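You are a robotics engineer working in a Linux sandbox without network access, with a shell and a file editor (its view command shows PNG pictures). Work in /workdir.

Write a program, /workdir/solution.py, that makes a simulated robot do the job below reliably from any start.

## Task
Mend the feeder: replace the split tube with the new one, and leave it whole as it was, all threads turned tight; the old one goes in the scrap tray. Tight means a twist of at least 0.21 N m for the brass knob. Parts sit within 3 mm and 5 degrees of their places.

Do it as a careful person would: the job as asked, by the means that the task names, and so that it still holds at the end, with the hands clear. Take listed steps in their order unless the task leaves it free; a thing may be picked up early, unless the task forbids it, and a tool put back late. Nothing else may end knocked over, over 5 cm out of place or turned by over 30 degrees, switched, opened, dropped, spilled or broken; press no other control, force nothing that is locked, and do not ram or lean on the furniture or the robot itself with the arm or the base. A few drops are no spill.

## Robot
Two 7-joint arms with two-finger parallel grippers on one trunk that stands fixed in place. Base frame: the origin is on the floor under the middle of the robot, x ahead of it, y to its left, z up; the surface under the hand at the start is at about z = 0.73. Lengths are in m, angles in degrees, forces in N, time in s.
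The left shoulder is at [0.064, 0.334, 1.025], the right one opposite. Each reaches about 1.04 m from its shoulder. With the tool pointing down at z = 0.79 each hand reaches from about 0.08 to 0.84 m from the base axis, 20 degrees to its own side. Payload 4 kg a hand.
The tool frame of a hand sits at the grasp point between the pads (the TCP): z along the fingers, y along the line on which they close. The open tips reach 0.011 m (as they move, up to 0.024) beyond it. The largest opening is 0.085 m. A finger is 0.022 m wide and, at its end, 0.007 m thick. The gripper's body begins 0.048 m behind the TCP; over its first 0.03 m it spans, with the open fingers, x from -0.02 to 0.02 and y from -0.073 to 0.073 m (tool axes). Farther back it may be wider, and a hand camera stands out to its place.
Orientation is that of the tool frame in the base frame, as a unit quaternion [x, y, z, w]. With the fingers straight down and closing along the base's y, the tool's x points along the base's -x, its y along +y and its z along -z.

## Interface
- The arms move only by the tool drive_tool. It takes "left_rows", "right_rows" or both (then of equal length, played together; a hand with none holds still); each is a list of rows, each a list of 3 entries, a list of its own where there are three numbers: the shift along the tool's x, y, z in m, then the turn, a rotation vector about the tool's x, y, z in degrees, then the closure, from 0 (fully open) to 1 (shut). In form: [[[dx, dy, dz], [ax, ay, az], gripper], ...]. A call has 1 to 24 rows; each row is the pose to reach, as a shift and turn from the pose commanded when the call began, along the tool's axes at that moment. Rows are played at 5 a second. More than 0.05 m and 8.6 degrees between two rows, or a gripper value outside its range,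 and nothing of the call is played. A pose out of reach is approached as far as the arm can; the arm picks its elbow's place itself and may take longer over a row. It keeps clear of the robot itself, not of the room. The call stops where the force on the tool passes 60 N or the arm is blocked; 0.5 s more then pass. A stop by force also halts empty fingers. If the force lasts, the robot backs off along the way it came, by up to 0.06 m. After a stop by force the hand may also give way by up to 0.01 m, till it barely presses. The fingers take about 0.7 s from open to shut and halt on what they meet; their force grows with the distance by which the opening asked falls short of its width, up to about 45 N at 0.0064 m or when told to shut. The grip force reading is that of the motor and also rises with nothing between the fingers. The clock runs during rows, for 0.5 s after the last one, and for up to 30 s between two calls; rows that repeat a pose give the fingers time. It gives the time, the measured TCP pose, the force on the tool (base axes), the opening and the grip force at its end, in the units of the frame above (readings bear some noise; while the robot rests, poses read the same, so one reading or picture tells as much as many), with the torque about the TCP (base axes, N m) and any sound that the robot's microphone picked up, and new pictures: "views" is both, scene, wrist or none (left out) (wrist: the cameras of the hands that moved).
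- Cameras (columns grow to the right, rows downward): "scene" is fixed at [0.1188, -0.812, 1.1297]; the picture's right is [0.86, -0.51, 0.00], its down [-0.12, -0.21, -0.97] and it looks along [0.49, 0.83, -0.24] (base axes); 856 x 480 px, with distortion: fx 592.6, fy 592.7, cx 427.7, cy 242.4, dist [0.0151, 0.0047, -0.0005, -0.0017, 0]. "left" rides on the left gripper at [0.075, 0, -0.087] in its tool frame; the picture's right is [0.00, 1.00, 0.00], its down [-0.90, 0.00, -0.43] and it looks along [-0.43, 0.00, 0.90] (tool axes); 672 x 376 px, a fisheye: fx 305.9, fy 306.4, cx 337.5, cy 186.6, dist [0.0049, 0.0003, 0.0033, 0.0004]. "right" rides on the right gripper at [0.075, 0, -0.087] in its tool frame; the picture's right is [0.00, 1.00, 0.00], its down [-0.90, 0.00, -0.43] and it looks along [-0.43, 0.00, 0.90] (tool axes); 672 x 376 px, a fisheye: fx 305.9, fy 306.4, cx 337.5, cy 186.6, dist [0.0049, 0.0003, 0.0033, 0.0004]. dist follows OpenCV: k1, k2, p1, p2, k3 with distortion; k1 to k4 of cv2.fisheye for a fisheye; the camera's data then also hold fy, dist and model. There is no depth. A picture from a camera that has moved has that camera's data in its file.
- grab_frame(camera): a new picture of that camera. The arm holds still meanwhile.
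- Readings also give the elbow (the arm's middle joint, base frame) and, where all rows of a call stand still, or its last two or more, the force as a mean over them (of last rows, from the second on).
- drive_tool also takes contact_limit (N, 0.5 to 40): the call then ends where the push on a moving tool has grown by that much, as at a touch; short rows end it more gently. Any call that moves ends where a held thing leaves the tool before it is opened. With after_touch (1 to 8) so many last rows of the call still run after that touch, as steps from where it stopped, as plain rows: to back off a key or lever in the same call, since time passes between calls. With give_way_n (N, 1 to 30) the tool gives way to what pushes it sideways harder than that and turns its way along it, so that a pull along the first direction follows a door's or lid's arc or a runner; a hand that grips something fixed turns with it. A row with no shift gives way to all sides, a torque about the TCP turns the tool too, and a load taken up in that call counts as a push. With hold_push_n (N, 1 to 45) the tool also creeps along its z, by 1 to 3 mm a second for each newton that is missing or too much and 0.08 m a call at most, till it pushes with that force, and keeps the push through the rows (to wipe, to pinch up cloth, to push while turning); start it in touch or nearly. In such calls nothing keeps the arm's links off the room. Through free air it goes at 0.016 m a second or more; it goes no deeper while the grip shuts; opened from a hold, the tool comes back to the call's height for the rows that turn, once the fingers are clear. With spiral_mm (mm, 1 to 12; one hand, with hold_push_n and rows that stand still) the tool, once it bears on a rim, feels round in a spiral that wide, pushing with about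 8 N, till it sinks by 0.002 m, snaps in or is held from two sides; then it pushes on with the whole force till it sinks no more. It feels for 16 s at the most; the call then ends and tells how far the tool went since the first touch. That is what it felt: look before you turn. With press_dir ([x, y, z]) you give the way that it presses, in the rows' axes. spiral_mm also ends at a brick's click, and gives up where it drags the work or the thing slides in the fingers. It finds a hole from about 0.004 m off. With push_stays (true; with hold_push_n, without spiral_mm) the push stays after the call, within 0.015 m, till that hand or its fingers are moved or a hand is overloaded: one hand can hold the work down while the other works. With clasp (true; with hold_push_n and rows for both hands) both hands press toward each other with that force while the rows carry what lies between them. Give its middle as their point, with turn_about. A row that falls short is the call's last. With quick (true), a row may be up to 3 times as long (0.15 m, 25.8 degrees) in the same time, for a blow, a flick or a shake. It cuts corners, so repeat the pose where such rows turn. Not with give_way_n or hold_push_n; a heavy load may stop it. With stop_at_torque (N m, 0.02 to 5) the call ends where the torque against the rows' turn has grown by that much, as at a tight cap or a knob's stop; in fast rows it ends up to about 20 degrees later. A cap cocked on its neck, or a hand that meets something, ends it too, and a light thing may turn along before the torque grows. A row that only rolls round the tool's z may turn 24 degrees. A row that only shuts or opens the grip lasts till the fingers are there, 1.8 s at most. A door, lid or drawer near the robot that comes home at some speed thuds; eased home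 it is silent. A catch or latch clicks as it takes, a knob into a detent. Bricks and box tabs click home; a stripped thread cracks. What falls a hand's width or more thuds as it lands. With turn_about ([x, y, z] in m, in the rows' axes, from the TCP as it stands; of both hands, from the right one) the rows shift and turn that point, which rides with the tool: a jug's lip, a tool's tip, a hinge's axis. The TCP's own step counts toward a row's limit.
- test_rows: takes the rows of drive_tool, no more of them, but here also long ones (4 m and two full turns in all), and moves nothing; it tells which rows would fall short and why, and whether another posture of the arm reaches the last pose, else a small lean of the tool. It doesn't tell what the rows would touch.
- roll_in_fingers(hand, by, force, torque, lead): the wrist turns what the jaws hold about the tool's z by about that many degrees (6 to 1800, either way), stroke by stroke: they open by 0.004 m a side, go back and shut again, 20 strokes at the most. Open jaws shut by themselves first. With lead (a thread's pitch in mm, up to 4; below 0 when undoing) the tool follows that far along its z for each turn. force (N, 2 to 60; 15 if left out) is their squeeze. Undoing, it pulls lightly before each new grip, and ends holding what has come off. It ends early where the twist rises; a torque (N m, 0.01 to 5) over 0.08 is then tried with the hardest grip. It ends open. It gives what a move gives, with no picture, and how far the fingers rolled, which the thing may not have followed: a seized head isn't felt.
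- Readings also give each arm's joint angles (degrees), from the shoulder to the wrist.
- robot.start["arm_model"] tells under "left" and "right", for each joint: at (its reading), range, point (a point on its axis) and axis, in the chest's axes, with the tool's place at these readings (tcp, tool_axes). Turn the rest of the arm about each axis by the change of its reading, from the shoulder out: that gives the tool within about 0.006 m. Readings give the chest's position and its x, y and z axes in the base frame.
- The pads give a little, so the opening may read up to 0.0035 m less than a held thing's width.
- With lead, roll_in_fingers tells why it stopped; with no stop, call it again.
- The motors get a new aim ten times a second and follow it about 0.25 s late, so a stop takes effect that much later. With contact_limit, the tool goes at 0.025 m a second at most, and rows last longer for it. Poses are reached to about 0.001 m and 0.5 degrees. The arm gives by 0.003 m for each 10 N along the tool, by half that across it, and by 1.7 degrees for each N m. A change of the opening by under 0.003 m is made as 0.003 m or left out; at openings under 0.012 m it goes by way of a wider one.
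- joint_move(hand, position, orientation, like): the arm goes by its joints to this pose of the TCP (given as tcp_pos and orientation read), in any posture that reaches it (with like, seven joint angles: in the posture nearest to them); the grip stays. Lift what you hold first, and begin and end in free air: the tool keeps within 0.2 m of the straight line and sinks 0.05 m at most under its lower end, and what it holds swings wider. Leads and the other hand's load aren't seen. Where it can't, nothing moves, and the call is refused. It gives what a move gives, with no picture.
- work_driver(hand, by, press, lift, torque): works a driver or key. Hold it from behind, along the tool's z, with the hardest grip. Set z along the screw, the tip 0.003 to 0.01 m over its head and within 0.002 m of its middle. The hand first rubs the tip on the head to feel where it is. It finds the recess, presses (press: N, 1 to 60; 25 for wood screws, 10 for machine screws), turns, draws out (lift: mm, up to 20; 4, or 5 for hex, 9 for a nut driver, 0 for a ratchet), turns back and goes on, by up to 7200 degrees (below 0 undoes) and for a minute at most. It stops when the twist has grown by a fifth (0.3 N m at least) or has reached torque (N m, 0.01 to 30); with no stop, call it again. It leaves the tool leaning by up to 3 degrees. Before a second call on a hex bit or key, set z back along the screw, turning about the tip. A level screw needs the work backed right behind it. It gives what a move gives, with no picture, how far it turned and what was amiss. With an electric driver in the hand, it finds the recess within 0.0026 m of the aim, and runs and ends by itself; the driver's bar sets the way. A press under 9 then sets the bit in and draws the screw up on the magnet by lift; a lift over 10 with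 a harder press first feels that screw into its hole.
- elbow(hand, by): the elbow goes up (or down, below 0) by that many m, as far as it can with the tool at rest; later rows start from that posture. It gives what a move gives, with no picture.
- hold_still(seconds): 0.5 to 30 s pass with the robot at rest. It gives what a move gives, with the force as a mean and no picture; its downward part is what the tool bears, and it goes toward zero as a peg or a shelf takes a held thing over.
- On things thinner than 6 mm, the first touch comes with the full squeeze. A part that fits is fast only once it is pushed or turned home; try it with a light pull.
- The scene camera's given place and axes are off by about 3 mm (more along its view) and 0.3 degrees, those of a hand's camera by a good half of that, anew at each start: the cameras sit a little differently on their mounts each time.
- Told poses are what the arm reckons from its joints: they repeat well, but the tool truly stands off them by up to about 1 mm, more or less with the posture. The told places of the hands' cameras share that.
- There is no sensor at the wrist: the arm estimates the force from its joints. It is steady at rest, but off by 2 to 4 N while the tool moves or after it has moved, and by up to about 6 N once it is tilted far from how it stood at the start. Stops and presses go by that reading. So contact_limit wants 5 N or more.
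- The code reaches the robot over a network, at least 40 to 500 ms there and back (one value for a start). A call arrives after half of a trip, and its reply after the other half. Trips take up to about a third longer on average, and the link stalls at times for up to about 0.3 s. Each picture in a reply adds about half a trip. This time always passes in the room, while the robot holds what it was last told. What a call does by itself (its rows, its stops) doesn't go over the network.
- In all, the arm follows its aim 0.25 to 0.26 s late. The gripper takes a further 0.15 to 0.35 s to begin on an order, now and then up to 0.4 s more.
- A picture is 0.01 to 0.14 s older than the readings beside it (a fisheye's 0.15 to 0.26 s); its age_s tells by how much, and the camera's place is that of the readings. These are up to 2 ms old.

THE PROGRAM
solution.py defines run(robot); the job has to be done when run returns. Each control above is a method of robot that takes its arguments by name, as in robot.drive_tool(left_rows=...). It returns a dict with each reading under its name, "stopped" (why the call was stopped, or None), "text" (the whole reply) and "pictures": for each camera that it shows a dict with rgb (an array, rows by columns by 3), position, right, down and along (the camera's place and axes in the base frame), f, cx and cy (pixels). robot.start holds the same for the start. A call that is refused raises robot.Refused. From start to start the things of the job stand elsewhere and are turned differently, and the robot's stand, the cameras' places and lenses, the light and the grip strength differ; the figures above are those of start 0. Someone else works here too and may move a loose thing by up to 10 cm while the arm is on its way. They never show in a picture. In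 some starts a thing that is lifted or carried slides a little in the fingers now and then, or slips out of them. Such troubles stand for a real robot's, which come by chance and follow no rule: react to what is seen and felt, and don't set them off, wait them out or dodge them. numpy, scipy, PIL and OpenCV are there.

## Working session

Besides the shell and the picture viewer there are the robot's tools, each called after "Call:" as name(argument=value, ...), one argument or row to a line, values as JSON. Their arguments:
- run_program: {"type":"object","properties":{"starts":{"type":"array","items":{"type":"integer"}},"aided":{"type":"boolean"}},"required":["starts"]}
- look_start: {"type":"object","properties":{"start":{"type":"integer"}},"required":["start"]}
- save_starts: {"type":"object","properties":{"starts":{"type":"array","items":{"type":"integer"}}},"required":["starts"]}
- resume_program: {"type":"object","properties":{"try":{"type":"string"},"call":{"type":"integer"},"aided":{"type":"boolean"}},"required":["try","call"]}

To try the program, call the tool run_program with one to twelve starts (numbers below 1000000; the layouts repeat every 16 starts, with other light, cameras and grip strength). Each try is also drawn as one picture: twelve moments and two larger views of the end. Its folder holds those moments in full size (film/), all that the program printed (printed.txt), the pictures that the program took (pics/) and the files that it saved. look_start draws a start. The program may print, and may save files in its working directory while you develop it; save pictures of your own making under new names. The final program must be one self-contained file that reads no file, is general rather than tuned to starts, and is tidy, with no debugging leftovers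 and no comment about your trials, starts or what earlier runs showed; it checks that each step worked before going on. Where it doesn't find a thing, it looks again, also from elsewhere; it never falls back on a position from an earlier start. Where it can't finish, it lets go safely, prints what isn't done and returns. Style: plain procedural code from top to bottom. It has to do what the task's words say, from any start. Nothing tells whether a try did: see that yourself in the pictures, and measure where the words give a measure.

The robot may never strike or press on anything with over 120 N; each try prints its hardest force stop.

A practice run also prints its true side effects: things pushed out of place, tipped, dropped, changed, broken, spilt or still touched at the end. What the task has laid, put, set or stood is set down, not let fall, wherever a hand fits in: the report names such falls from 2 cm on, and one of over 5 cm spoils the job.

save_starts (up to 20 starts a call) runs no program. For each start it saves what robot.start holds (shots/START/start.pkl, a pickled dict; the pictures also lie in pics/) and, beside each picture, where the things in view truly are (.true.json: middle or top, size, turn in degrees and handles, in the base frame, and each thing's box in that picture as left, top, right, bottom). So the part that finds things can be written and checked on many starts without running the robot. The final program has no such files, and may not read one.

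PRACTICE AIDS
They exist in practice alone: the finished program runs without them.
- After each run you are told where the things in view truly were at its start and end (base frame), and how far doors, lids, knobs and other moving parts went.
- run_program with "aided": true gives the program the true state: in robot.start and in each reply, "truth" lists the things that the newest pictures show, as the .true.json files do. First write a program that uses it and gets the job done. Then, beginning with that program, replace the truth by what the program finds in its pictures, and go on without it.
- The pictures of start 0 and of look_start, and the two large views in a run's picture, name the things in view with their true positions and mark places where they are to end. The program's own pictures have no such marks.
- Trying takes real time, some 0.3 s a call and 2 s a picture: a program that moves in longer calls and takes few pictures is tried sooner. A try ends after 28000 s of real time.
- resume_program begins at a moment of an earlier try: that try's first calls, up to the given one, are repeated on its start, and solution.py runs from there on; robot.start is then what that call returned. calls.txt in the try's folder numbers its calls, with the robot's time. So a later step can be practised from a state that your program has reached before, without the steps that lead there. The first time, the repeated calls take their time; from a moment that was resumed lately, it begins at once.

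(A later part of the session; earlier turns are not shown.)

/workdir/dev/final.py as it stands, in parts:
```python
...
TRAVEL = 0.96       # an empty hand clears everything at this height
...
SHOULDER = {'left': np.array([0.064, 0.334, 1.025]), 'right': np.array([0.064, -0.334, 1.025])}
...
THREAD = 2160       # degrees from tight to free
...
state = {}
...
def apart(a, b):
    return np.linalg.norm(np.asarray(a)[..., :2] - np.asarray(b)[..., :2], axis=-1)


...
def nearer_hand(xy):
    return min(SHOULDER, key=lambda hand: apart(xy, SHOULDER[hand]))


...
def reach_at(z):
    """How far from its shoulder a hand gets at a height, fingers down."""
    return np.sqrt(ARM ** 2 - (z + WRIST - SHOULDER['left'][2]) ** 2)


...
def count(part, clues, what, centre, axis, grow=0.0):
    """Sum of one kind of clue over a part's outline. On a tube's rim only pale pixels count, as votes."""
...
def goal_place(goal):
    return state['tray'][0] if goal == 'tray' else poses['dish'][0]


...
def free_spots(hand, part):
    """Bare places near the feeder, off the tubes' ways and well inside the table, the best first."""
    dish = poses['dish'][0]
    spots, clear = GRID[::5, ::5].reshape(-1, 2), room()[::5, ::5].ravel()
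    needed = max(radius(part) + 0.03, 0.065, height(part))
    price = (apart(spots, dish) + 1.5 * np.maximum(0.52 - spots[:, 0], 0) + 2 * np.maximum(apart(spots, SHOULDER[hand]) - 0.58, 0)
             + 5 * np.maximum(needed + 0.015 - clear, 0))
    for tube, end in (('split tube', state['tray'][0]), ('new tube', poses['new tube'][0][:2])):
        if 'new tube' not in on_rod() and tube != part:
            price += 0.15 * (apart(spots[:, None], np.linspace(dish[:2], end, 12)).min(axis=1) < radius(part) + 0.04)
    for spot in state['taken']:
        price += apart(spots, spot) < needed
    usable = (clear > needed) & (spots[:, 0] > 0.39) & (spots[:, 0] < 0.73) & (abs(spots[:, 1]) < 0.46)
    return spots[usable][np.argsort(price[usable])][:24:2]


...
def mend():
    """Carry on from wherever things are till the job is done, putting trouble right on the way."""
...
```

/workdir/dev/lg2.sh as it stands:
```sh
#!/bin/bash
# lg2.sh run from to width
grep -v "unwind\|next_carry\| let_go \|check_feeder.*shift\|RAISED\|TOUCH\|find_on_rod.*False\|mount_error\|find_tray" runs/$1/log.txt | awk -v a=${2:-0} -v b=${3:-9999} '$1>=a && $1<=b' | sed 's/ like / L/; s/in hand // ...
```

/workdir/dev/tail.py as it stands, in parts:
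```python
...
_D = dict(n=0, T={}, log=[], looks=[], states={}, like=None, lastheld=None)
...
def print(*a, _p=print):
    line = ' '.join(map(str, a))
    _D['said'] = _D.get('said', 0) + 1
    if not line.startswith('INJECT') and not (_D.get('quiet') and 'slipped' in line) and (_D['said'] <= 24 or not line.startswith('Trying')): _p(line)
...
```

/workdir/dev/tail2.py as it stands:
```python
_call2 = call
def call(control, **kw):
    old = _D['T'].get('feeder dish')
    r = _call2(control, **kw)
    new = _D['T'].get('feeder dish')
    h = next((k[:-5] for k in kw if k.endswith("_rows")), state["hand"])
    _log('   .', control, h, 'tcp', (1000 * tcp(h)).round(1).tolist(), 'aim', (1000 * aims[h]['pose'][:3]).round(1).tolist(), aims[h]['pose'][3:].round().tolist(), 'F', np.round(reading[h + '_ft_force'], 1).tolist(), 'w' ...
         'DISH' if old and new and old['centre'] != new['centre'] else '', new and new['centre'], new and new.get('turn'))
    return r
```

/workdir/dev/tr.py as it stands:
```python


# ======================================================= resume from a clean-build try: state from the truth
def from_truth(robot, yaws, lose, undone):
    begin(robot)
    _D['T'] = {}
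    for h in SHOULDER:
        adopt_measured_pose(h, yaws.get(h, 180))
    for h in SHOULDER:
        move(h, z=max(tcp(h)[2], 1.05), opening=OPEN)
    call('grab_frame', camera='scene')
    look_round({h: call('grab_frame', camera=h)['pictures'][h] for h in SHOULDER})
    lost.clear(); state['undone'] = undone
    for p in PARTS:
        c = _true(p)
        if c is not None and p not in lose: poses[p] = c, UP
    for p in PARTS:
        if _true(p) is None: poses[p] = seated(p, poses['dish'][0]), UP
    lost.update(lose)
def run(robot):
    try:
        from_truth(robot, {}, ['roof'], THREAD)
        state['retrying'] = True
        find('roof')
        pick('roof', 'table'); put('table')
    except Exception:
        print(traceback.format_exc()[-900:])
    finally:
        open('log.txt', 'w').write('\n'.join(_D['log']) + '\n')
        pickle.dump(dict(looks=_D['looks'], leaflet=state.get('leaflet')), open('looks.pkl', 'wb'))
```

```bash
cd /workdir && (cat dev/final.py dev/tail.py dev/tail2.py dev/tr.py dev/tu.py; echo "SEED=2") > solution.py; sed -n 108,116p runs/036_start75/calls.txt; grep -n "roof" runs/037_start82/log.txt | grep "INJECT\|tilt 6" | cut -c1-160 | head -8; grep -n "roof" runs/037_start83/log.txt | grep "INJECT\|tilt 6" | cut -c1-160 | head
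```

```text
108 202.9 s drive_tool
109 204.9 s drive_tool
110 206.4 s drive_tool
111 210.2 s hold_still
112 211.6 s drive_tool
113 212.5 s drive_tool
114 214.0 s drive_tool
115 215.3 s drive_tool
116 215.5 s grab_frame
31:114  227.7 INJECT roof [0.596, -0.228, 0.976]
36:132  256.8   sighting roof 0.453 [0.54, -0.088, 0.781] [-0.152, 0.446, 0.882] err [-24.0, 48.1, -19.2] tilt 66
39:148  285.7   sighting roof 0.871 [0.564, -0.133, 0.797] [0.398, -0.836, 0.379] err [-0.4, 2.9, -2.5] tilt 66
40:148  285.7 find roof [0.564, -0.133, 0.797] [0.398, -0.836, 0.379] err [-0.4, 2.9, -2.5] tilt 66 astray 
76:241  444.5 check roof shift 2.7 like 0.761 err [-0.5, 0.4, -1.5] tilt 61 astray 
77:243  446.2 check roof shift 2.3 like 0.745 err [0.6, -1.5, -1.5] tilt 61 astray 
78:252  460.0 pick roof table True right [0.575, -0.158, 0.824, 297.505, 57.756] later -10 in hand err [-2.8, 0.3, -1.2] tilt 60 [-17.6, 71.5, -29.7, 59.9, -21.
79:256  466.3 INJECT roof [0.601, -0.23, 0.894]
30:109  226.6 INJECT roof [0.654, 0.029, 0.975]
41:127  247.9 INJECT roof [0.654, 0.028, 0.975]
133:380  584.8 INJECT roof [0.656, 0.027, 0.974]
138:397  608.0   sighting roof 0.386 [0.626, 0.021, 0.783] [0.0, 0.0, 1.0] err [41.4, 18.2, -16.6] tilt 67
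140:412  631.9   sighting roof 0.384 [0.627, 0.022, 0.784] [0.0, 0.0, 1.0] err [41.8, 18.5, -15.9] tilt 67
142:427  658.0   sighting roof 0.389 [0.636, 0.02, 0.778] [0.513, 0.047, 0.857] err [51.3, 17.0, -22.1] tilt 67
144:442  684.8   sighting roof 0.382 [0.626, 0.021, 0.783] [0.0, 0.0, 1.0] err [40.9, 17.5, -16.6] tilt 67
```

Call:
resume_program(
  try="036_start75",
  call=114,
  aided=true,
)

```text
start 75: the program ran to its end; ended at 1119 s after 525 calls; force stops 0; side effects: none; picture: runs/058_start75/film.png
truly, at the start (base frame, m): feeder dish middle [0.597, -0.216, 0.819], turned -85.0 degrees; new tube middle [0.461, -0.302, 0.78], turned 6.0 degrees; copper roof middle [0.597, -0.216, 0.875], turned -85.0 degrees; brass knob middle [0.597, -0.216, 0.909], turned -85.0 degrees; split tube middle [0.597, -0.216, 0.79], turned -85.0 degrees; feeder scrap top [0.63, 0.2, 0.734], turned -90.0 degrees
truly, at the end (base frame, m): feeder dish middle [0.596, -0.216, 0.819], turned -85.0 degrees; new tube middle [0.461, -0.302, 0.78], turned 6.0 degrees; wooden collar middle [0.597, -0.216, 0.843], turned -82.0 degrees; copper roof middle [0.499, -0.04, 0.751], turned 91.0 degrees; brass knob middle [0.599, -0.38, 0.743], turned -113.0 degrees; split tube middle [0.597, -0.217, 0.79], turned -85.0 degrees; feeder scrap top [0.63, 0.2, 0.734], turned -90.0 degrees; scrap tray middle [0.63, 0.2, 0.747], turned -90.0 degrees; bird feeder leaflet middle [0.872, -0.101, 0.863], turned -106.0 degrees
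63 [([0.53, 0.005, 0.751], 180, 'err [0.0, -0.9, 0.0] tilt 180', 0, 0.93), ('left', 'in hand err [-0.2, 1.1, -1.7] tilt 1')] END err [-0.4, -1.1, 0.0] tilt 0
152 [([0.475, 0.029, 0.754], 145, 'err [0.1, -1.2, 1.2] tilt 145', 106, 0.92), ('left', 'in hand err [-0.2, 0.8, -0.1] tilt 0')] END err [0.7, -1.1, 0.2] tilt 0
overturn failed the roof slipped out of the fingers
Trying again: the roof slipped out of the fingers
240 [([0.528, 0.441, 0.751], 180, 'err [0.3, -0.8, 0.0] tilt 180', 0, 0.92), ('right', 'in hand err [0.2, -0.3, -2.1] tilt 0')] END err [-0.4, 0.8, 0.3] tilt 0
322 [([0.513, 0.399, 0.754], 145, 'err [0.2, -0.7, 1.2] tilt 145', -102, 0.92), ('right', 'in hand err [8.7, 0.6, 0.6] tilt 2')] END err [-0.9, 1.4, 0.6] tilt 0
407 [([0.627, 0.007, 0.754], 145, 'err [-0.1, -0.9, 1.2] tilt 145', -1, 0.92), ('left', 'in hand err [1.3, 1.1, 0.9] tilt 1')] END err [0.2, -1.1, 0.4] tilt 0
overturn failed the roof slipped out of the fingers
Trying again: the roof slipped out of the fingers
442 [([0.505, -0.036, 0.751], 0, 'err [-0.2, -0.5, 0.0] tilt 0', 0, 0.96)] END err [-0.2, -0.5, 0.0] tilt 0
525 [([0.452, 0.41, 0.751], 180, 'err [-0.2, -1.3, 0.0] tilt 180', 0, 0.94), ('right', 'in hand err [1.0, 0.1, -1.4] tilt 1')] END err [-0.3, 1.4, 0.5] tilt 0
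```

```bash
cd /workdir && cat > dev/tm.py <<'EOF'
def run(robot):
    try:
        from_truth(robot, {}, ['roof'], THREAD)
        state['retrying'] = True
        mend()
        print('done', _D['n'])
    except Exception:
        print(traceback.format_exc()[-900:])
    finally:
        open('log.txt', 'w').write('\n'.join(_D['log']) + '\n')
        pickle.dump(dict(looks=_D['looks'], leaflet=state.get('leaflet')), open('looks.pkl', 'wb'))
EOF
cat dev/final.py dev/tail.py dev/tr.py dev/tm.py > solution.py; sed -n 113,121p runs/037_start82/calls.txt | tr '\n' ';'; sed -n 379,387p runs/037_start83/calls.txt | tr '\n' ';'
```

```text
113 226.3 s drive_tool;114 227.7 s drive_tool;115 231.4 s hold_still;116 233.0 s drive_tool;117 234.0 s drive_tool;118 235.7 s drive_tool;119 237.5 s drive_tool;120 237.8 s grab_frame;121 239.3 s drive_tool;379 583.5 s drive_tool;380 584.8 s drive_tool;381 588.4 s hold_still;382 589.8 s drive_tool;383 590.7 s drive_tool;384 592.1 s drive_tool;385 593.0 s drive_tool;386 593.2 s grab_frame;387 596.2 s drive_tool;
```

Call:
resume_program(
  try="037_start82",
  call=118,
  aided=true,
)

```text
start 82: the program ran to its end; ended at 762 s after 321 calls; force stops 0; side effects: none; picture: runs/059_start82/film.png
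truly, at the start (base frame, m): feeder dish middle [0.531, -0.07, 0.819], turned -79.0 degrees; new tube middle [0.488, -0.253, 0.78], turned 12.0 degrees; copper roof middle [0.531, -0.07, 0.875], turned -79.0 degrees; brass knob middle [0.531, -0.07, 0.909], turned -79.0 degrees; split tube middle [0.531, -0.07, 0.79], turned -79.0 degrees; feeder scrap top [0.63, 0.3, 0.734], turned -90.0 degrees; scrap tray middle [0.63, 0.3, 0.747], turned -90.0 degrees
truly, at the end (base frame, m): feeder dish middle [0.532, -0.07, 0.819], turned -79.0 degrees; new tube middle [0.532, -0.069, 0.79], turned 31.0 degrees; copper roof middle [0.531, -0.069, 0.875], turned 142.0 degrees; brass knob middle [0.532, -0.07, 0.909], turned -99.0 degrees; split tube middle [0.637, 0.306, 0.784], turned -58.0 degrees; feeder scrap top [0.63, 0.3, 0.734], turned -90.0 degrees; scrap tray middle [0.63, 0.3, 0.747], turned -90.0 degrees
Trying again: the roof has been moved
Trying again: the roof has been moved
The knob holds a twist of 0.36 N m.
done 321
```

Call:
resume_program(
  try="037_start83",
  call=384,
  aided=true,
)

```text
start 83: the program ran to its end; ended at 594 s after 1 calls; force stops 0; side effects: none; picture: runs/060_start83/film.png
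truly, at the start (base frame, m): feeder dish middle [0.654, 0.028, 0.819], turned -138.0 degrees; new tube middle [0.644, -0.195, 0.78], turned 147.0 degrees; copper roof middle [0.654, 0.028, 0.875], turned -138.0 degrees; brass knob middle [0.654, 0.028, 0.909], turned -138.0 degrees; split tube middle [0.654, 0.028, 0.79], turned -138.0 degrees; feeder scrap top [0.73, 0.25, 0.734], turned -90.0 degrees; scrap tray middle [0.73, 0.25, 0.747], turned -90.0 degrees
truly, at the end (base frame, m): feeder dish middle [0.654, 0.028, 0.819], turned -138.0 degrees; new tube middle [0.655, 0.027, 0.79], turned 147.0 degrees; wooden collar middle [0.655, 0.028, 0.843], turned -146.0 degrees; copper roof middle [0.585, 0.003, 0.8], turned -124.0 degrees; brass knob middle [0.56, 0.179, 0.743], turned -122.0 degrees; split tube middle [0.736, 0.254, 0.784], turned -112.0 degrees; feeder scrap top [0.73, 0.25, 0.734], turned -90.0 degrees; scrap tray middle [0.73, 0.25, 0.747], turned -90.0 degrees; bird feeder leaflet middle [0.937, -0.181, 0.863], turned -78.0 degrees
Traceback (most recent call last):
  File "solution.py", line 1493, in run
    from_truth(robot, {}, ['roof'], THREAD)
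    ~~~~~~~~~~^^^^^^^^^^^^^^^^^^^^^^^^^^^^^
  File "solution.py", line 1470, in from_truth
    move(h, z=max(tcp(h)[2], 1.05), opening=OPEN)
    ~~~~^^^^^^^^^^^^^^^^^^^^^^^^^^^^^^^^^^^^^^^^^
  File "solution.py", line 1453, in move
    r = _move0(hand, *a, **k)
  File "solution.py", line 225, in move
    raise Trouble(stop or f'the {hand} hand fell short')
<run_path>.Trouble: the left hand fell short
```

```bash
cd /workdir && sed -i 's/move(h, z=max(tcp(h)\[2\], 1.05), opening=OPEN)/rest(h)/' dev/tr.py && cat dev/final.py dev/tail.py dev/tr.py dev/tm.py > solution.py; bash dev/lg2.sh 059_start82 0 160 190
```

```text
 23  259.3 examine roof [0.556, -0.096]
 31  271.4   sighting roof 0.874 [0.563, -0.134, 0.797] [0.385, -0.843, 0.376] err [-0.9, 2.4, -2.9] tilt 66
 31  271.4 find roof [0.563, -0.134, 0.797] [0.385, -0.843, 0.376] err [-0.9, 2.4, -2.9] tilt 66 astray 
 37  282.0 check collar shift 4.0 L0.834 err [3.2, -2.4, 0.0] tilt 0 rod 
 39  283.8 check collar shift 0.1 L0.881 err [3.2, -2.5, 0.0] tilt 0 rod 
 49  297.4 pick collar table True left [0.534, -0.072, 0.876, 119.137, 0.0] later 0 err [4.4, -1.3, 0.4] tilt 0 [32.8, 52.2, -17.3, 58.2, 14.1, 71.5, 12.9] 
 51  299.4 MOVED copper roof [0.564, -0.136, 0.8] [0.562, -0.132, 0.799] 61
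 59  315.3 check collar shift 2.8 L0.931 err [1.0, 0.9, 0.0] tilt 0 table 
 63  319.8 check split tube shift 2.6 L0.808 err [2.0, -0.1, 0.0] tilt 0 rod 
 65  321.9 check split tube shift 0.2 L0.826 err [1.8, -0.2, 0.0] tilt 0 rod 
 70  330.9 MOVED copper roof [0.562, -0.132, 0.799] [0.564, -0.136, 0.8] 65
 70  330.9 pick split tube tray True left [0.533, -0.07, 0.837, 109.154, 40.0] later 40 err [0.7, -0.9, 1.2] tilt 0 [2.6, 50.4, -39.4, 102.3, 5.0, 5.7, 43.7] 
 72  333.6 MOVED copper roof [0.564, -0.136, 0.8] [0.559, -0.126, 0.796] 53
 80  350.9 check split tube shift 2.3 L0.864 err [0.2, 2.0, 0.0] tilt 0 tray 
 86  360.1 check roof shift 5.5 L0.521 err [0.3, -3.6, 1.1] tilt 53 astray 
 88  361.8 check roof shift 3.2 L0.548 err [2.5, -6.0, 1.1] tilt 53 astray 
 99  378.0 pick roof table True right [0.574, -0.156, 0.824, 297.453, 57.933] later -10 err [-1.4, 0.2, -6.5] tilt 51 [1.1, 67.8, 15.2, 61.5, -56.6, 97.7, 144.5] 
111  397.9 check roof shift 3.6 L0.974 err [-0.6, 1.2, 0.0] tilt 0 table 
117  407.3 check new tube shift 1.2 L0.828 err [-1.2, 0.1, 0.0] tilt 0 table 
119  409.3 check new tube shift 0.8 L0.842 err [-0.4, 0.0, 0.0] tilt 0 table 
127  421.3 pick new tube rod True right [0.488, -0.253, 0.826, 240.815, 40.0] later 40 err [0.4, 0.9, -0.0] tilt 0 [-5.1, 37.2, 15.7, 127.1, -85.7, 48.7, 155.9] 
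137  444.4 push_over_rod new tube dz 0.0 err [0.6, 0.2, 0.5] tilt 0 
141  450.5 check new tube shift 1.0 L0.822 err [-1.8, -0.9, 0.0] tilt 0 rod 
147  460.6 check collar shift 2.8 L0.936 err [-1.8, 1.2, 0.0] tilt 0 table 
149  462.9 check collar shift 1.4 L0.97 err [-0.4, 0.9, 0.0] tilt 0 table 
160  477.0 pick collar rod True right [0.497, 0.082, 0.773, 223.783, 0.0] later 0 err [1.0, -0.1, -0.4] tilt 0 [50.0, 55.0, 13.5, 71.7, -13.5, 54.3, 9.2] 
```

Call:
resume_program(
  try="037_start83",
  call=384,
  aided=true,
)

```text
start 83: the program ran to its end; ended at 2879 s after 1726 calls; force stops 0; side effects: none; picture: runs/061_start83/film.png
truly, at the start (base frame, m): feeder dish middle [0.654, 0.028, 0.819], turned -138.0 degrees; new tube middle [0.644, -0.195, 0.78], turned 147.0 degrees; copper roof middle [0.654, 0.028, 0.875], turned -138.0 degrees; brass knob middle [0.654, 0.028, 0.909], turned -138.0 degrees; split tube middle [0.654, 0.028, 0.79], turned -138.0 degrees; feeder scrap top [0.73, 0.25, 0.734], turned -90.0 degrees; scrap tray middle [0.73, 0.25, 0.747], turned -90.0 degrees
truly, at the end (base frame, m): feeder dish middle [0.654, 0.028, 0.819], turned -138.0 degrees; new tube middle [0.655, 0.027, 0.79], turned 147.0 degrees; wooden collar middle [0.655, 0.028, 0.843], turned -145.0 degrees; copper roof middle [0.6, -0.16, 0.751], turned -140.0 degrees; brass knob middle [0.56, 0.179, 0.743], turned -122.0 degrees; split tube middle [0.736, 0.254, 0.784], turned -112.0 degrees; feeder scrap top [0.73, 0.25, 0.734], turned -90.0 degrees; bird feeder leaflet middle [0.937, -0.181, 0.863], turned -78.0 degrees
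Traceback (most recent call last):
  File "solution.py", line 1495, in run
    mend()
    ~~~~^^
  File "solution.py", line 1349, in mend
    raise Unfinished('too many steps went wrong')
<run_path>.Unfinished: too many steps went wrong
```

```bash
cd /workdir && sort runs/061_start83/printed.txt | uniq -c | head; bash dev/lg2.sh 061_start83 0 200 200 | head -50
```

```text
      1 
      1     mend()
      1     raise Unfinished('too many steps went wrong')
      1     ~~~~^^
      1   File "solution.py", line 1349, in mend
      1   File "solution.py", line 1495, in run
      1 <run_path>.Unfinished: too many steps went wrong
      1 Traceback (most recent call last):
 23  616.7 examine roof [0.62, 0.008]
 31  628.6   sighting roof 0.871 [0.587, 0.004, 0.798] [-0.857, -0.36, 0.369] err [2.4, 0.6, -2.1] tilt 67
 31  628.6 find roof [0.587, 0.004, 0.798] [-0.857, -0.36, 0.369] err [2.4, 0.6, -2.1] tilt 67 astray 
 37  639.8 check roof shift 1.2 L0.886 err [1.4, 1.3, -2.1] tilt 67 astray 
 39  641.2 check roof shift 1.7 L0.858 err [-0.3, 1.0, -2.1] tilt 67 astray 
 46  652.0 pick roof table True right [0.559, -0.006, 0.822, 201.654, 58.365] later -10 err [-0.8, -0.2, 1.0] tilt 63 [76.8, 62.3, 50.7, 127.9, 6.9, -48.8, -53.1] 
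 57  668.7 check roof shift 3.5 L0.971 err [0.2, 1.5, 0.0] tilt 0 table 
 67  685.6 check roof shift 0.3 L0.973 err [-0.1, 1.2, 0.0] tilt 0 table 
 69  687.6 check roof shift 0.5 L0.96 err [-0.5, 1.3, 0.0] tilt 0 table 
 78  698.4 pick roof rod False right [0.602, -0.159, 0.794, 198.029, 0.0] later 0 err [0.3, -0.3, -0.3] tilt 0 [7.5, 51.7, -19.0, 77.3, 18.6, 54.3, -12.7] 
 86  708.2 check roof shift 1.2 L0.973 err [0.5, 1.1, 0.0] tilt 0 table 
 96  722.0 check roof shift 0.3 L0.973 err [0.2, 1.0, 0.0] tilt 0 table 
 98  724.0 check roof shift 0.5 L0.963 err [-0.1, 0.7, 0.0] tilt 0 table 
109  736.2 pick roof rod False right [0.6, -0.159, 0.794, 198.071, 0.0] later 0 err [-0.1, -0.1, 0.2] tilt 0 [7.8, 51.4, -18.6, 78.1, 18.4, 53.6, -13.0] 
117  745.8 check roof shift 1.5 L0.974 err [0.7, 1.3, 0.0] tilt 0 table 
127  760.0 check roof shift 0.6 L0.974 err [0.2, 1.1, 0.0] tilt 0 table 
129  761.8 check roof shift 0.4 L0.957 err [-0.2, 1.0, 0.0] tilt 0 table 
138  772.2 pick roof rod False right [0.6, -0.159, 0.794, 198.093, 0.0] later 0 err [0.2, 0.2, -0.2] tilt 0 [7.7, 51.2, -18.5, 78.2, 18.2, 53.5, -12.6] 
146  783.4 check roof shift 1.5 L0.972 err [0.5, 1.5, 0.0] tilt 0 table 
156  800.3 check roof shift 0.6 L0.971 err [1.1, 1.3, 0.0] tilt 0 table 
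158  802.1 check roof shift 1.0 L0.944 err [0.3, 0.7, 0.0] tilt 0 table 
166  812.2 pick roof rod False right [0.6, -0.159, 0.794, 198.112, 0.0] later 0 err [0.3, 0.5, -0.5] tilt 0 [7.8, 51.2, -18.1, 78.3, 17.8, 53.4, -12.2] 
174  823.6 check roof shift 1.1 L0.973 err [1.1, 1.1, 0.0] tilt 0 table 
184  841.4 check roof shift 0.3 L0.974 err [1.0, 0.7, 0.0] tilt 0 table 
186  843.2 check roof shift 1.0 L0.961 err [0.2, 0.2, 0.0] tilt 0 table 
194  853.3 pick roof rod False right [0.599, -0.16, 0.794, 198.086, 0.0] later 0 err [0.3, 0.2, -0.2] tilt 0 [8.1, 51.1, -17.7, 78.3, 17.5, 53.5, -12.5] 
```

```bash
cd /workdir && python - <<'EOF'
s = open('dev/final.py').read()
def rep(a, b, n=1):
    global s
    assert s.count(a) == n, (a, s.count(a))
    s = s.replace(a, b)
rep("""             + 5 * np.maximum(needed + 0.015 - clear, 0))
""", """             + 5 * np.maximum(needed + 0.015 - clear, 0))
    for user in (hand, nearer_hand(goal_place('tray' if part == 'split tube' else 'rod'))):
        price += apart(spots, SHOULDER[user]) > reach_at(TRAVEL) - 0.03
""")
rep("""Bare places near the feeder, off the tubes' ways and well inside the table, the best first.""",
    """Bare places near the feeder, off the tubes' ways and in reach of the hand that takes the part on, the best first.""")
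open('dev/final.py', 'w').write(s)
EOF
cat dev/final.py dev/tail.py dev/tr.py dev/tm.py > solution.py
```

```text
(no output)
```

Call:
resume_program(
  try="037_start83",
  call=384,
  aided=true,
)

```text
start 83: the program ran to its end; ended at 923 s after 195 calls; force stops 0; side effects: none; picture: runs/062_start83/film.png
truly, at the start (base frame, m): feeder dish middle [0.654, 0.028, 0.819], turned -138.0 degrees; new tube middle [0.644, -0.195, 0.78], turned 147.0 degrees; copper roof middle [0.654, 0.028, 0.875], turned -138.0 degrees; brass knob middle [0.654, 0.028, 0.909], turned -138.0 degrees; split tube middle [0.654, 0.028, 0.79], turned -138.0 degrees; feeder scrap top [0.73, 0.25, 0.734], turned -90.0 degrees; scrap tray middle [0.73, 0.25, 0.747], turned -90.0 degrees
truly, at the end (base frame, m): feeder dish middle [0.654, 0.028, 0.819], turned -138.0 degrees; new tube middle [0.655, 0.028, 0.79], turned 147.0 degrees; copper roof middle [0.655, 0.028, 0.875], turned -116.0 degrees; brass knob middle [0.654, 0.028, 0.909], turned -155.0 degrees; split tube middle [0.736, 0.254, 0.784], turned -112.0 degrees; feeder scrap top [0.73, 0.25, 0.734], turned -90.0 degrees
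The knob holds a twist of 0.48 N m.
done 195
```

```bash
cd /workdir && cp dev/final.py dev/final_v7.py && cat dev/final.py dev/tail.py dev/inject.py > solution.py
```

```text
(no output)
```

Call:
run_program(
  starts=[304,305,306,307,308,309,310,311],
  aided=true,
)

```text
start 304: the program ran to its end; ended at 1366 s after 905 calls; force stops 23, the hardest at 82 N; side effects: none; picture: runs/063_start304/film.png
truly, at the start (base frame, m): feeder dish middle [0.581, -0.167, 0.819], turned -157.0 degrees; new tube middle [0.538, -0.373, 0.78], turned 92.0 degrees; copper roof middle [0.581, -0.167, 0.875], turned -157.0 degrees; brass knob middle [0.581, -0.167, 0.909], turned -157.0 degrees; split tube middle [0.581, -0.167, 0.79], turned -157.0 degrees; feeder scrap top [0.63, 0.2, 0.734], turned -90.0 degrees
truly, at the end (base frame, m): feeder dish middle [0.566, -0.185, 0.819], turned -154.0 degrees; new tube middle [0.566, -0.184, 0.79], turned -175.0 degrees; copper roof middle [0.567, -0.184, 0.875], turned -136.0 degrees; brass knob middle [0.566, -0.185, 0.909], turned -161.0 degrees; split tube middle [0.638, 0.203, 0.784], turned -149.0 degrees; feeder scrap top [0.63, 0.2, 0.734], turned -90.0 degrees
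 its limit at 67 N (the readings are from after the stop); the commanded pose is now the measured one
Trying again: stopped in row 3 (right hand): the force on the tool passed its limit at 72 N (the readings are from after the stop); the commanded pose is now the measured one
Trying again: stopped in row 3 (right hand): the force on the tool passed its limit at 66 N (the readings are from after the stop); the commanded pose is now the measured one
Trying again: stopped in row 3 (left hand): the force on the tool passed its limit at 75 N (the readings are from after the stop); the commanded pose is now the measured one
Trying again: stopped in row 3 (right hand): the force on the tool passed its limit at 72 N (the readings are from after the stop); the commanded pose is now the measured one
Trying again: stopped in row 3 (right hand): the force on the tool passed its limit at 71 N (the readings are from after the stop); the commanded pose is now the measured one
Trying again: stopped in row 3 (left hand): the force on the tool passed its limit at 82 N (the readings are from after the stop); the commanded pose is now the measured one
Trying again: stopped in row 3 (right hand): the force on the tool passed its limit at 66 N (the readings are from after the stop); the commanded pose is now the measured one
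Trying again: stopped in row 3 (left hand): the force on the tool passed its limit at 68 N (the readings are from after the stop); the commanded pose is now the measured one
Trying again: stopped in row 3 (right hand): the force on the tool passed its limit at 73 N (the readings are from after the stop); the commanded pose is now the measured one
Trying again: stopped in row 3 (right hand): the force on the tool passed its limit at 75 N (the readings are from after the stop); the commanded pose is now the measured one
Trying again: stopped in row 3 (left hand): the force on the tool passed its limit at 62 N (the readings are from after the stop); the commanded pose is now the measured one
Trying again: stopped in row 3 (left hand): the force on the tool passed its limit at 67 N (the readings are from after the stop); the commanded pose is now the measured one
Trying again: stopped in row 3 (right hand): the force on the tool passed its limit at 67 N (the readings are from after the stop); the commanded pose is now the measured one
The knob holds a twist of 0.35 N m.
The feeder is mended and the split tube is in the scrap tray.
time 1365 calls 905 spirals 1

start 305: the program ran to its end; ended at 324 s after 197 calls; force stops 0; side effects: none; picture: runs/063_start305/film.png
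truly, at the start (base frame, m): feeder dish middle [0.509, 0.07, 0.819], turned -78.0 degrees; new tube middle [0.521, -0.095, 0.78], turned 131.0 degrees; copper roof middle [0.509, 0.07, 0.875], turned -78.0 degrees; brass knob middle [0.509, 0.07, 0.909], turned -78.0 degrees; split tube middle [0.509, 0.07, 0.79], turned -78.0 degrees; feeder scrap top [0.63, 0.3, 0.734], turned -90.0 degrees; scrap tray middle [0.63, 0.3, 0.747], turned -90.0 degrees
truly, at the end (base frame, m): feeder dish middle [0.509, 0.07, 0.819], turned -78.0 degrees; new tube middle [0.521, -0.095, 0.78], turned 131.0 degrees; wooden collar middle [1.105, 0.05, 0.753], turned 103.0 degrees; copper roof middle [0.461, 0.34, 0.751], turned -39.0 degrees; brass knob middle [0.501, 0.22, 0.743], turned -49.0 degrees; split tube middle [0.509, 0.07, 0.79], turned -78.0 degrees; feeder scrap top [0.63, 0.3, 0.734], turned -90.0 degrees; scrap tray middle [0.63, 0.3, 0.747], turned -90.0 degrees
Not done: the collar was not found; the split tube is not in the scrap tray; the new tube is not on the feeder; the collar is not on the feeder; the roof is not on the feeder; the knob is not on the feeder; the knob is not tight
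time 324 calls 197 spirals 0

start 306: the program ran to its end; ended at 793 s after 413 calls; force stops 0; side effects: none; picture: runs/063_start306/film.png
truly, at the start (base frame, m): feeder dish middle [0.532, -0.07, 0.819], turned -79.0 degrees; new tube middle [0.488, -0.253, 0.78], turned 12.0 degrees; copper roof middle [0.532, -0.07, 0.875], turned -79.0 degrees; brass knob middle [0.532, -0.07, 0.909], turned -79.0 degrees; split tube middle [0.532, -0.07, 0.79], turned -79.0 degrees; feeder scrap top [0.63, 0.3, 0.734], turned -90.0 degrees; scrap tray middle [0.63, 0.3, 0.747], turned -90.0 degrees
truly, at the end (base frame, m): feeder dish middle [0.532, -0.07, 0.819], turned -79.0 degrees; new tube middle [0.532, -0.069, 0.79], turned 31.0 degrees; copper roof middle [0.532, -0.07, 0.875], turned -70.0 degrees; brass knob middle [0.532, -0.07, 0.909], turned -95.0 degrees; split tube middle [0.635, 0.301, 0.784], turned -46.0 degrees; feeder scrap top [0.63, 0.3, 0.734], turned -90.0 degrees; scrap tray middle [0.63, 0.3, 0.747], turned -90.0 degrees
The knob holds a twist of 0.39 N m.
The feeder is mended and the split tube is in the scrap tray.
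time 792 calls 413 spirals 1

start 307: the program ran to its end; ended at 1054 s after 632 calls; force stops 0; side effects: feeder scrap was pushed out of place; picture: runs/063_start307/film.png
truly, at the start (base frame, m): feeder dish middle [0.654, 0.028, 0.819], turned -138.0 degrees; new tube middle [0.644, -0.195, 0.78], turned 147.0 degrees; copper roof middle [0.654, 0.028, 0.875], turned -138.0 degrees; brass knob middle [0.654, 0.028, 0.909], turned -138.0 degrees; split tube middle [0.654, 0.028, 0.79], turned -138.0 degrees; feeder scrap top [0.73, 0.25, 0.734], turned -90.0 degrees
truly, at the end (base frame, m): feeder dish middle [0.654, 0.028, 0.819], turned -138.0 degrees; new tube middle [0.644, -0.195, 0.78], turned 147.0 degrees; wooden collar middle [0.512, 0.033, 0.741], turned -162.0 degrees; copper roof middle [0.52, 0.18, 0.751], turned -122.0 degrees; brass knob middle [0.544, 0.359, 0.743], turned -103.0 degrees; split tube middle [0.746, 0.264, 0.758], turned 158.0 degrees; feeder scrap top [0.603, 0.223, 0.756], turned -20.0 degrees; scrap tray middle [0.605, 0.227, 0.769], turned -20.0 degrees
Trying again: the collar is not where it should be
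Trying again: the split tube is not where it should be
Trying again: the left hand fell short
Trying again: the split tube is not where it should be
Trying again: the left hand fell short
Trying again: the split tube is not where it should be
Trying again: the split tube is not where it should be
Trying again: the split tube is not where it should be
Not done: the split tube was not found; the split tube is not in the scrap tray; the new tube is not on the feeder; the collar is not on the feeder; the roof is not on the feeder; the knob is not on the feeder; the knob is not tight
time 1054 calls 632 spirals 0

start 308: the program ran to its end; ended at 993 s after 678 calls; force stops 0; side effects: none; picture: runs/063_start308/film.png
truly, at the start (base frame, m): feeder dish middle [0.615, -0.08, 0.819], turned -164.0 degrees; new tube middle [0.794, -0.117, 0.78], turned 178.0 degrees; copper roof middle [0.615, -0.08, 0.875], turned -164.0 degrees; brass knob middle [0.615, -0.08, 0.909], turned -164.0 degrees; split tube middle [0.615, -0.08, 0.79], turned -164.0 degrees; feeder scrap top [0.73, 0.3, 0.734], turned -90.0 degrees
truly, at the end (base frame, m): feeder dish middle [0.615, -0.08, 0.819], turned -165.0 degrees; new tube middle [0.615, -0.079, 0.79], turned 167.0 degrees; copper roof middle [0.614, -0.08, 0.875], turned -161.0 degrees; brass knob middle [0.615, -0.08, 0.909], turned 166.0 degrees; split tube middle [0.735, 0.303, 0.784], turned -135.0 degrees; feeder scrap top [0.73, 0.3, 0.734], turned -90.0 degrees
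The knob holds a twist of 0.42 N m.
The feeder is mended and the split tube is in the scrap tray.
time 993 calls 678 spirals 1

start 309: the program ran to its end; ended at 898 s after 549 calls; force stops 0; side effects: none; picture: runs/063_start309/film.png
truly, at the start (base frame, m): feeder dish middle [0.637, 0.056, 0.819], turned -139.0 degrees; new tube middle [0.624, -0.141, 0.78], turned -14.0 degrees; copper roof middle [0.637, 0.056, 0.875], turned -139.0 degrees; brass knob middle [0.637, 0.056, 0.909], turned -139.0 degrees; split tube middle [0.637, 0.056, 0.79], turned -139.0 degrees; feeder scrap top [0.68, 0.35, 0.734], turned -90.0 degrees
truly, at the end (base frame, m): feeder dish middle [0.637, 0.056, 0.819], turned -139.0 degrees; new tube middle [0.638, 0.055, 0.79], turned -18.0 degrees; copper roof middle [0.637, 0.056, 0.875], turned -139.0 degrees; brass knob middle [0.637, 0.056, 0.909], turned -98.0 degrees; split tube middle [0.685, 0.352, 0.784], turned -108.0 degrees; feeder scrap top [0.68, 0.35, 0.734], turned -90.0 degrees; scrap tray middle [0.68, 0.35, 0.747], turned -90.0 degrees
The knob holds a twist of 0.41 N m.
The feeder is mended and the split tube is in the scrap tray.
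time 898 calls 549 spirals 1

start 310: the program ran to its end; ended at 1189 s after 750 calls; force stops 0; side effects: none; picture: runs/063_start310/film.png
truly, at the start (base frame, m): feeder dish middle [0.482, -0.066, 0.819], turned -111.0 degrees; new tube middle [0.635, -0.39, 0.78], turned 8.0 degrees; copper roof middle [0.482, -0.066, 0.875], turned -111.0 degrees; brass knob middle [0.482, -0.066, 0.909], turned -111.0 degrees; split tube middle [0.482, -0.066, 0.79], turned -111.0 degrees; feeder scrap top [0.63, 0.15, 0.734], turned -90.0 degrees; scrap tray middle [0.63, 0.15, 0.747], turned -90.0 degrees
truly, at the end (base frame, m): feeder dish middle [0.482, -0.066, 0.819], turned -111.0 degrees; new tube middle [0.483, -0.065, 0.79], turned 45.0 degrees; copper roof middle [0.482, -0.065, 0.875], turned -108.0 degrees; brass knob middle [0.482, -0.066, 0.909], turned 168.0 degrees; split tube middle [0.63, 0.151, 0.762], turned 33.0 degrees; feeder scrap top [0.63, 0.15, 0.734], turned -90.0 degrees; bird feeder leaflet middle [0.831, -0.286, 0.863], turned -85.0 degrees
Trying again: the knob is not tight yet
The knob holds a twist of 0.42 N m.
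The feeder is mended and the split tube is in the scrap tray.
time 1188 calls 750 spirals 1

start 311: the program ran to its end; ended at 2501 s after 1841 calls; force stops 9, the hardest at 78 N; side effects: feeder knob was dropped, not set down; feeder roof was dropped, not set down; picture: runs/063_start311/film.png
truly, at the start (base frame, m): feeder dish middle [0.548, -0.142, 0.819], turned -151.0 degrees; new tube middle [0.729, -0.215, 0.78], turned -132.0 degrees; wooden collar middle [0.548, -0.142, 0.843], turned -151.0 degrees; copper roof middle [0.548, -0.142, 0.875], turned -151.0 degrees; brass knob middle [0.548, -0.142, 0.909], turned -151.0 degrees; split tube middle [0.548, -0.142, 0.79], turned -151.0 degrees; feeder scrap top [0.68, 0.2, 0.734], turned -90.0 degrees
truly, at the end (base frame, m): feeder dish middle [0.537, -0.144, 0.819], turned -148.0 degrees; new tube middle [0.538, -0.144, 0.79], turned -94.0 degrees; wooden collar middle [0.538, -0.144, 0.843], turned 172.0 degrees; copper roof middle [0.621, -0.321, 0.751], turned -157.0 degrees; brass knob middle [0.481, -0.224, 0.744], turned -165.0 degrees; split tube middle [0.683, 0.205, 0.784], turned -132.0 degrees; feeder scrap top [0.68, 0.2, 0.734], turned -90.0 degrees
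Trying again: the fingers met something on their way to the knob
Trying again: the fingers did not close on the knob
Trying again: stopped in row 1 (right hand): the force on the tool passed its limit at 63 N (the readings are from after the stop); the commanded pose is now the measured one
Trying again: the fingers met something on their way to the knob
Trying again: stopped in row 1 (right hand): the force on the tool passed its limit at 64 N (the readings are from after the stop); the commanded pose is now the measured one
Trying again: the fingers met something on their way to the knob
Trying again: the fingers met something on their way to the knob
Trying again: stopped in row 5 (right hand): the force on the tool passed its limit at 60 N (the readings are from after the stop); the commanded pose is now the measured one
Trying again: the fingers met something on their way to the knob
Trying again: stopped in row 5 (right hand): the force on the tool passed its limit at 60 N (the readings are from after the stop); the commanded pose is now the measured one
Trying again: the fingers met something on their way to the knob
Trying again: the fingers met something on their way to the knob
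Not done: too many steps went wrong; the roof is not on the feeder; the knob is not on the feeder; the knob is not tight
time 2501 calls 1841 spirals 0
```

```bash
cd /workdir && n=$(grep -m1 "passed its limit" runs/063_start304/log.txt | awk '{print $1}'); echo $n; bash dev/lg2.sh 063_start304 $((n-50)) $((n+25)) 190; echo ...; grep -n "passed its limit" runs/063_start304/log.txt | tail -2 | cut -c1-100;  m=$(grep "passed its limit" runs/063_start304/log.txt | tail -1| awk '{print $1}'); bash dev/lg2.sh 063_start304 $((m)) $((m+45)) 190
```

```text
338
290  483.7   sighting collar 0.946 [0.475, -0.264, 0.741] [0.0, 0.0, 1.0] err [0.7, -0.0, 0.0] tilt 0
290  483.7 find collar [0.475, -0.264, 0.741] [0.0, 0.0, 1.0] err [0.7, -0.0, 0.0] tilt 0 table 
297  495.0 check new tube shift 0.6 L0.813 err [-0.5, 0.3, 0.0] tilt 0 table 
299  496.8 check new tube shift 0.5 L0.843 err [-0.7, -0.2, 0.0] tilt 0 table 
306  507.4 pick new tube rod True right [0.519, -0.4, 0.828, 221.794, 40.0] later 40 err [-0.5, 1.0, -0.1] tilt 0 [-26.7, 37.7, 9.0, 121.8, -82.3, 44.4, 149.1] 
310  512.9   ! ['heard: thud'] [0.55, -0.283, 1.025]
311  514.6 INJECT new tube [0.55, -0.283, 1.025]
315  522.0 recover the new tube slipped out of the fingers 
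321  527.9 examine new tube [0.548, -0.22]
329  539.6   sighting new tube 0.725 [0.541, -0.206, 0.777] [-0.072, 0.997, -0.0] err [0.8, 1.7, 0.5] tilt 102
329  539.6 find new tube [0.541, -0.206, 0.777] [-0.072, 0.997, -0.0] err [0.8, 1.7, 0.5] tilt 102 astray cpu 3.7
330  539.6   ! test_rows ['right hand would fall short: row 16, 17, 18, 19, 20, 21, 22, 23, 24 (row 16: joint 6, 7 at its end; short by 0.003 m and 54.0 d'] [0.548, -0.221, 0.949]
337  556.6 check new tube shift 0.7 L0.813 err [0.8, 1.1, 0.5] tilt 102 astray 
338  558.4   ! ['stops so far: 1, the hardest at 67 N', 'stopped in row 3 (left hand): the force on the tool passed its limit at 67 N (the readings are from after the stop)'] [0.544, -0.175,
339  559.2   ! ['stops so far: 1, the hardest at 67 N'] [0.545, -0.174, 0.917]
340  560.3   ! ['stops so far: 1, the hardest at 67 N'] [0.545, -0.174, 0.96]
341  561.2   ! ['stops so far: 1, the hardest at 67 N'] [0.545, -0.174, 0.961]
342  562.4   ! ['stops so far: 1, the hardest at 67 N'] [0.545, -0.175, 1.001]
343  566.8   ! ['stops so far: 1, the hardest at 67 N'] [0.554, 0.38, 1.15]
343  566.8 recover stopped in row 3 (left hand): the force on the tool passed its limit at 67 N (the readings are from after the stop); the commanded pose is now the measured one 
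345  570.5   ! ['stops so far: 1, the hardest at 67 N'] [0.537, -0.172, 0.96]
346  571.4   ! ['stops so far: 1, the hardest at 67 N'] [0.537, -0.172, 0.96]
347  571.4 check new tube shift 2.0 L0.861 err [-0.2, -0.7, 0.5] tilt 102 astray 
348  573.2   ! ['stops so far: 2, the hardest at 72 N', 'stopped in row 3 (right hand): the force on the tool passed its limit at 72 N (the readings are from after the stop)'] [0.56, -0.175,
349  574.1   ! ['stops so far: 2, the hardest at 72 N'] [0.561, -0.174, 0.906]
350  575.4   ! ['stops so far: 2, the hardest at 72 N'] [0.56, -0.174, 0.957]
351  576.8   ! ['stops so far: 2, the hardest at 72 N'] [0.561, -0.174, 0.964]
352  577.7   ! ['stops so far: 2, the hardest at 72 N'] [0.561, -0.174, 0.964]
352  577.7 recover stopped in row 3 (right hand): the force on the tool passed its limit at 72 N (the readings are from after the stop); the commanded pose is now the measured one 
354  579.4   ! ['stops so far: 2, the hardest at 72 N'] [0.537, -0.172, 0.965]
355  580.2   ! ['stops so far: 2, the hardest at 72 N'] [0.537, -0.173, 0.964]
356  580.2 check new tube shift 0.4 L0.868 err [0.3, -0.7, 0.5] tilt 102 astray 
357  582.1   ! ['stops so far: 3, the hardest at 72 N', 'stopped in row 3 (right hand): the force on the tool passed its limit at 66 N (the readings are from after the stop)'] [0.565, -0.178
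358  583.5   ! ['stops so far: 3, the hardest at 72 N'] [0.565, -0.176, 0.904]
359  584.8   ! ['stops so far: 3, the hardest at 72 N'] [0.565, -0.175, 0.954]
360  586.2   ! ['stops so far: 3, the hardest at 72 N'] [0.565, -0.175, 0.963]
361  587.1   ! ['stops so far: 3, the hardest at 72 N'] [0.565, -0.175, 0.962]
361  587.1 recover stopped in row 3 (right hand): the force on the tool passed its limit at 66 N (the readings are from after the stop); the commanded pose is now the measured one 
363  589.8   ! ['stops so far: 3, the hardest at 72 N'] [0.497, -0.025, 0.962]
...
445:597  892.0 pick RAISED stopped in row 3 (right hand): the force on the tool passed its limit at 
450:600  895.2 recover stopped in row 3 (right hand): the force on the tool passed its limit at 60 N
600  895.2   ! ['stops so far: 23, the hardest at 82 N'] [0.539, -0.159, 0.96]
600  895.2 recover stopped in row 3 (right hand): the force on the tool passed its limit at 60 N (the readings are from after the stop); the commanded pose is now the measured one 
601  895.2   ! test_rows ['right hand would fall short: row 16, 17, 18, 19, 20, 21, 22, 23, 24 (row 16: joint 6, 7 at its end; short by 0.001 m and 41.0 d'] [0.539, -0.159, 0.96]
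602  896.6   ! ['stops so far: 23, the hardest at 82 N'] [0.539, -0.159, 1.001]
603  900.1   ! ['stops so far: 23, the hardest at 82 N'] [0.552, -0.38, 1.15]
605  904.0   ! ['stops so far: 23, the hardest at 82 N'] [0.536, -0.163, 0.959]
606  904.8   ! ['stops so far: 23, the hardest at 82 N'] [0.535, -0.163, 0.958]
607  904.8 check new tube shift 3.1 L0.851 err [0.4, 0.1, 2.5] tilt 99 astray 
608  906.5   ! ['stops so far: 23, the hardest at 82 N'] [0.537, -0.164, 0.839]
609  906.5 check new tube shift 1.2 L0.877 err [1.6, -0.1, 2.5] tilt 99 astray 
610  908.3   ! ['stops so far: 23, the hardest at 82 N'] [0.54, -0.163, 0.839]
611  909.2   ! ['stops so far: 23, the hardest at 82 N'] [0.54, -0.163, 0.838]
612  910.0   ! ['stops so far: 23, the hardest at 82 N'] [0.54, -0.163, 0.839]
613  911.0   ! ['stops so far: 23, the hardest at 82 N'] [0.539, -0.164, 0.839]
615  915.5   ! ['stops so far: 23, the hardest at 82 N'] [0.54, -0.163, 0.777]
616  916.4   ! ['stops so far: 23, the hardest at 82 N'] [0.54, -0.164, 0.777]
617  917.3   ! ['stops so far: 23, the hardest at 82 N'] [0.54, -0.163, 0.777]
618  918.1   ! ['stops so far: 23, the hardest at 82 N'] [0.54, -0.164, 0.777]
619  920.3 MOVED feeder dish [0.58, -0.168, 0.819] [0.571, -0.183, 0.819] 0
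619  920.3 MOVED new tube [0.545, -0.199, 0.775] [0.544, -0.215, 0.78] 92
619  920.3   ! ['stops so far: 23, the hardest at 82 N'] [0.531, -0.168, 0.778]
620  921.8   ! ['stops so far: 23, the hardest at 82 N'] [0.53, -0.17, 0.788]
620  921.8 pick new tube table True left [0.53, -0.17, 0.788, 106.076, 69.352] later -20 err [-7.0, -0.2, -12.2] tilt 91 [1.2, 77.4, -44.4, 101.6, 43.7, -31.0, 27.9] 
622  924.5   ! ['stops so far: 23, the hardest at 82 N'] [0.531, -0.168, 1.01]
623  926.8   ! ['stops so far: 23, the hardest at 82 N'] [0.524, -0.057, 1.01]
624  928.7   ! ['stops so far: 23, the hardest at 82 N'] [0.526, -0.058, 0.875]
625  930.7   ! ['stops so far: 23, the hardest at 82 N'] [0.521, 0.02, 0.874]
628  936.5   ! ['stops so far: 23, the hardest at 82 N'] [0.522, 0.02, 0.829]
629  937.8   ! ['stops so far: 23, the hardest at 82 N'] [0.521, 0.02, 0.88]
630  939.3   ! ['stops so far: 23, the hardest at 82 N'] [0.521, 0.021, 0.96]
631  940.6   ! ['stops so far: 23, the hardest at 82 N'] [0.521, 0.021, 0.96]
632  940.6 check new tube shift 3.4 L0.858 err [0.4, 0.2, 0.0] tilt 0 table 
633  942.0   ! ['stops so far: 23, the hardest at 82 N'] [0.521, 0.021, 0.999]
634  945.5   ! ['stops so far: 23, the hardest at 82 N'] [0.548, 0.382, 1.148]
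635  947.8   ! ['stops so far: 23, the hardest at 82 N'] [0.583, -0.166, 0.99]
638  951.3   ! ['stops so far: 23, the hardest at 82 N'] [0.524, 0.02, 0.96]
639  952.2   ! ['stops so far: 23, the hardest at 82 N'] [0.523, 0.021, 0.961]
640  952.2 check new tube shift 1.0 L0.714 err [-0.6, 0.3, 0.0] tilt 0 table 
641  954.6   ! ['stops so far: 23, the hardest at 82 N'] [0.522, 0.021, 0.867]
642  954.6 check new tube shift 0.9 L0.731 err [-0.3, -0.6, 0.0] tilt 0 table 
644  956.5   ! ['stops so far: 23, the hardest at 82 N'] [0.522, 0.02, 0.867]
645  957.4   ! ['stops so far: 23, the hardest at 82 N'] [0.522, 0.02, 0.867]
```

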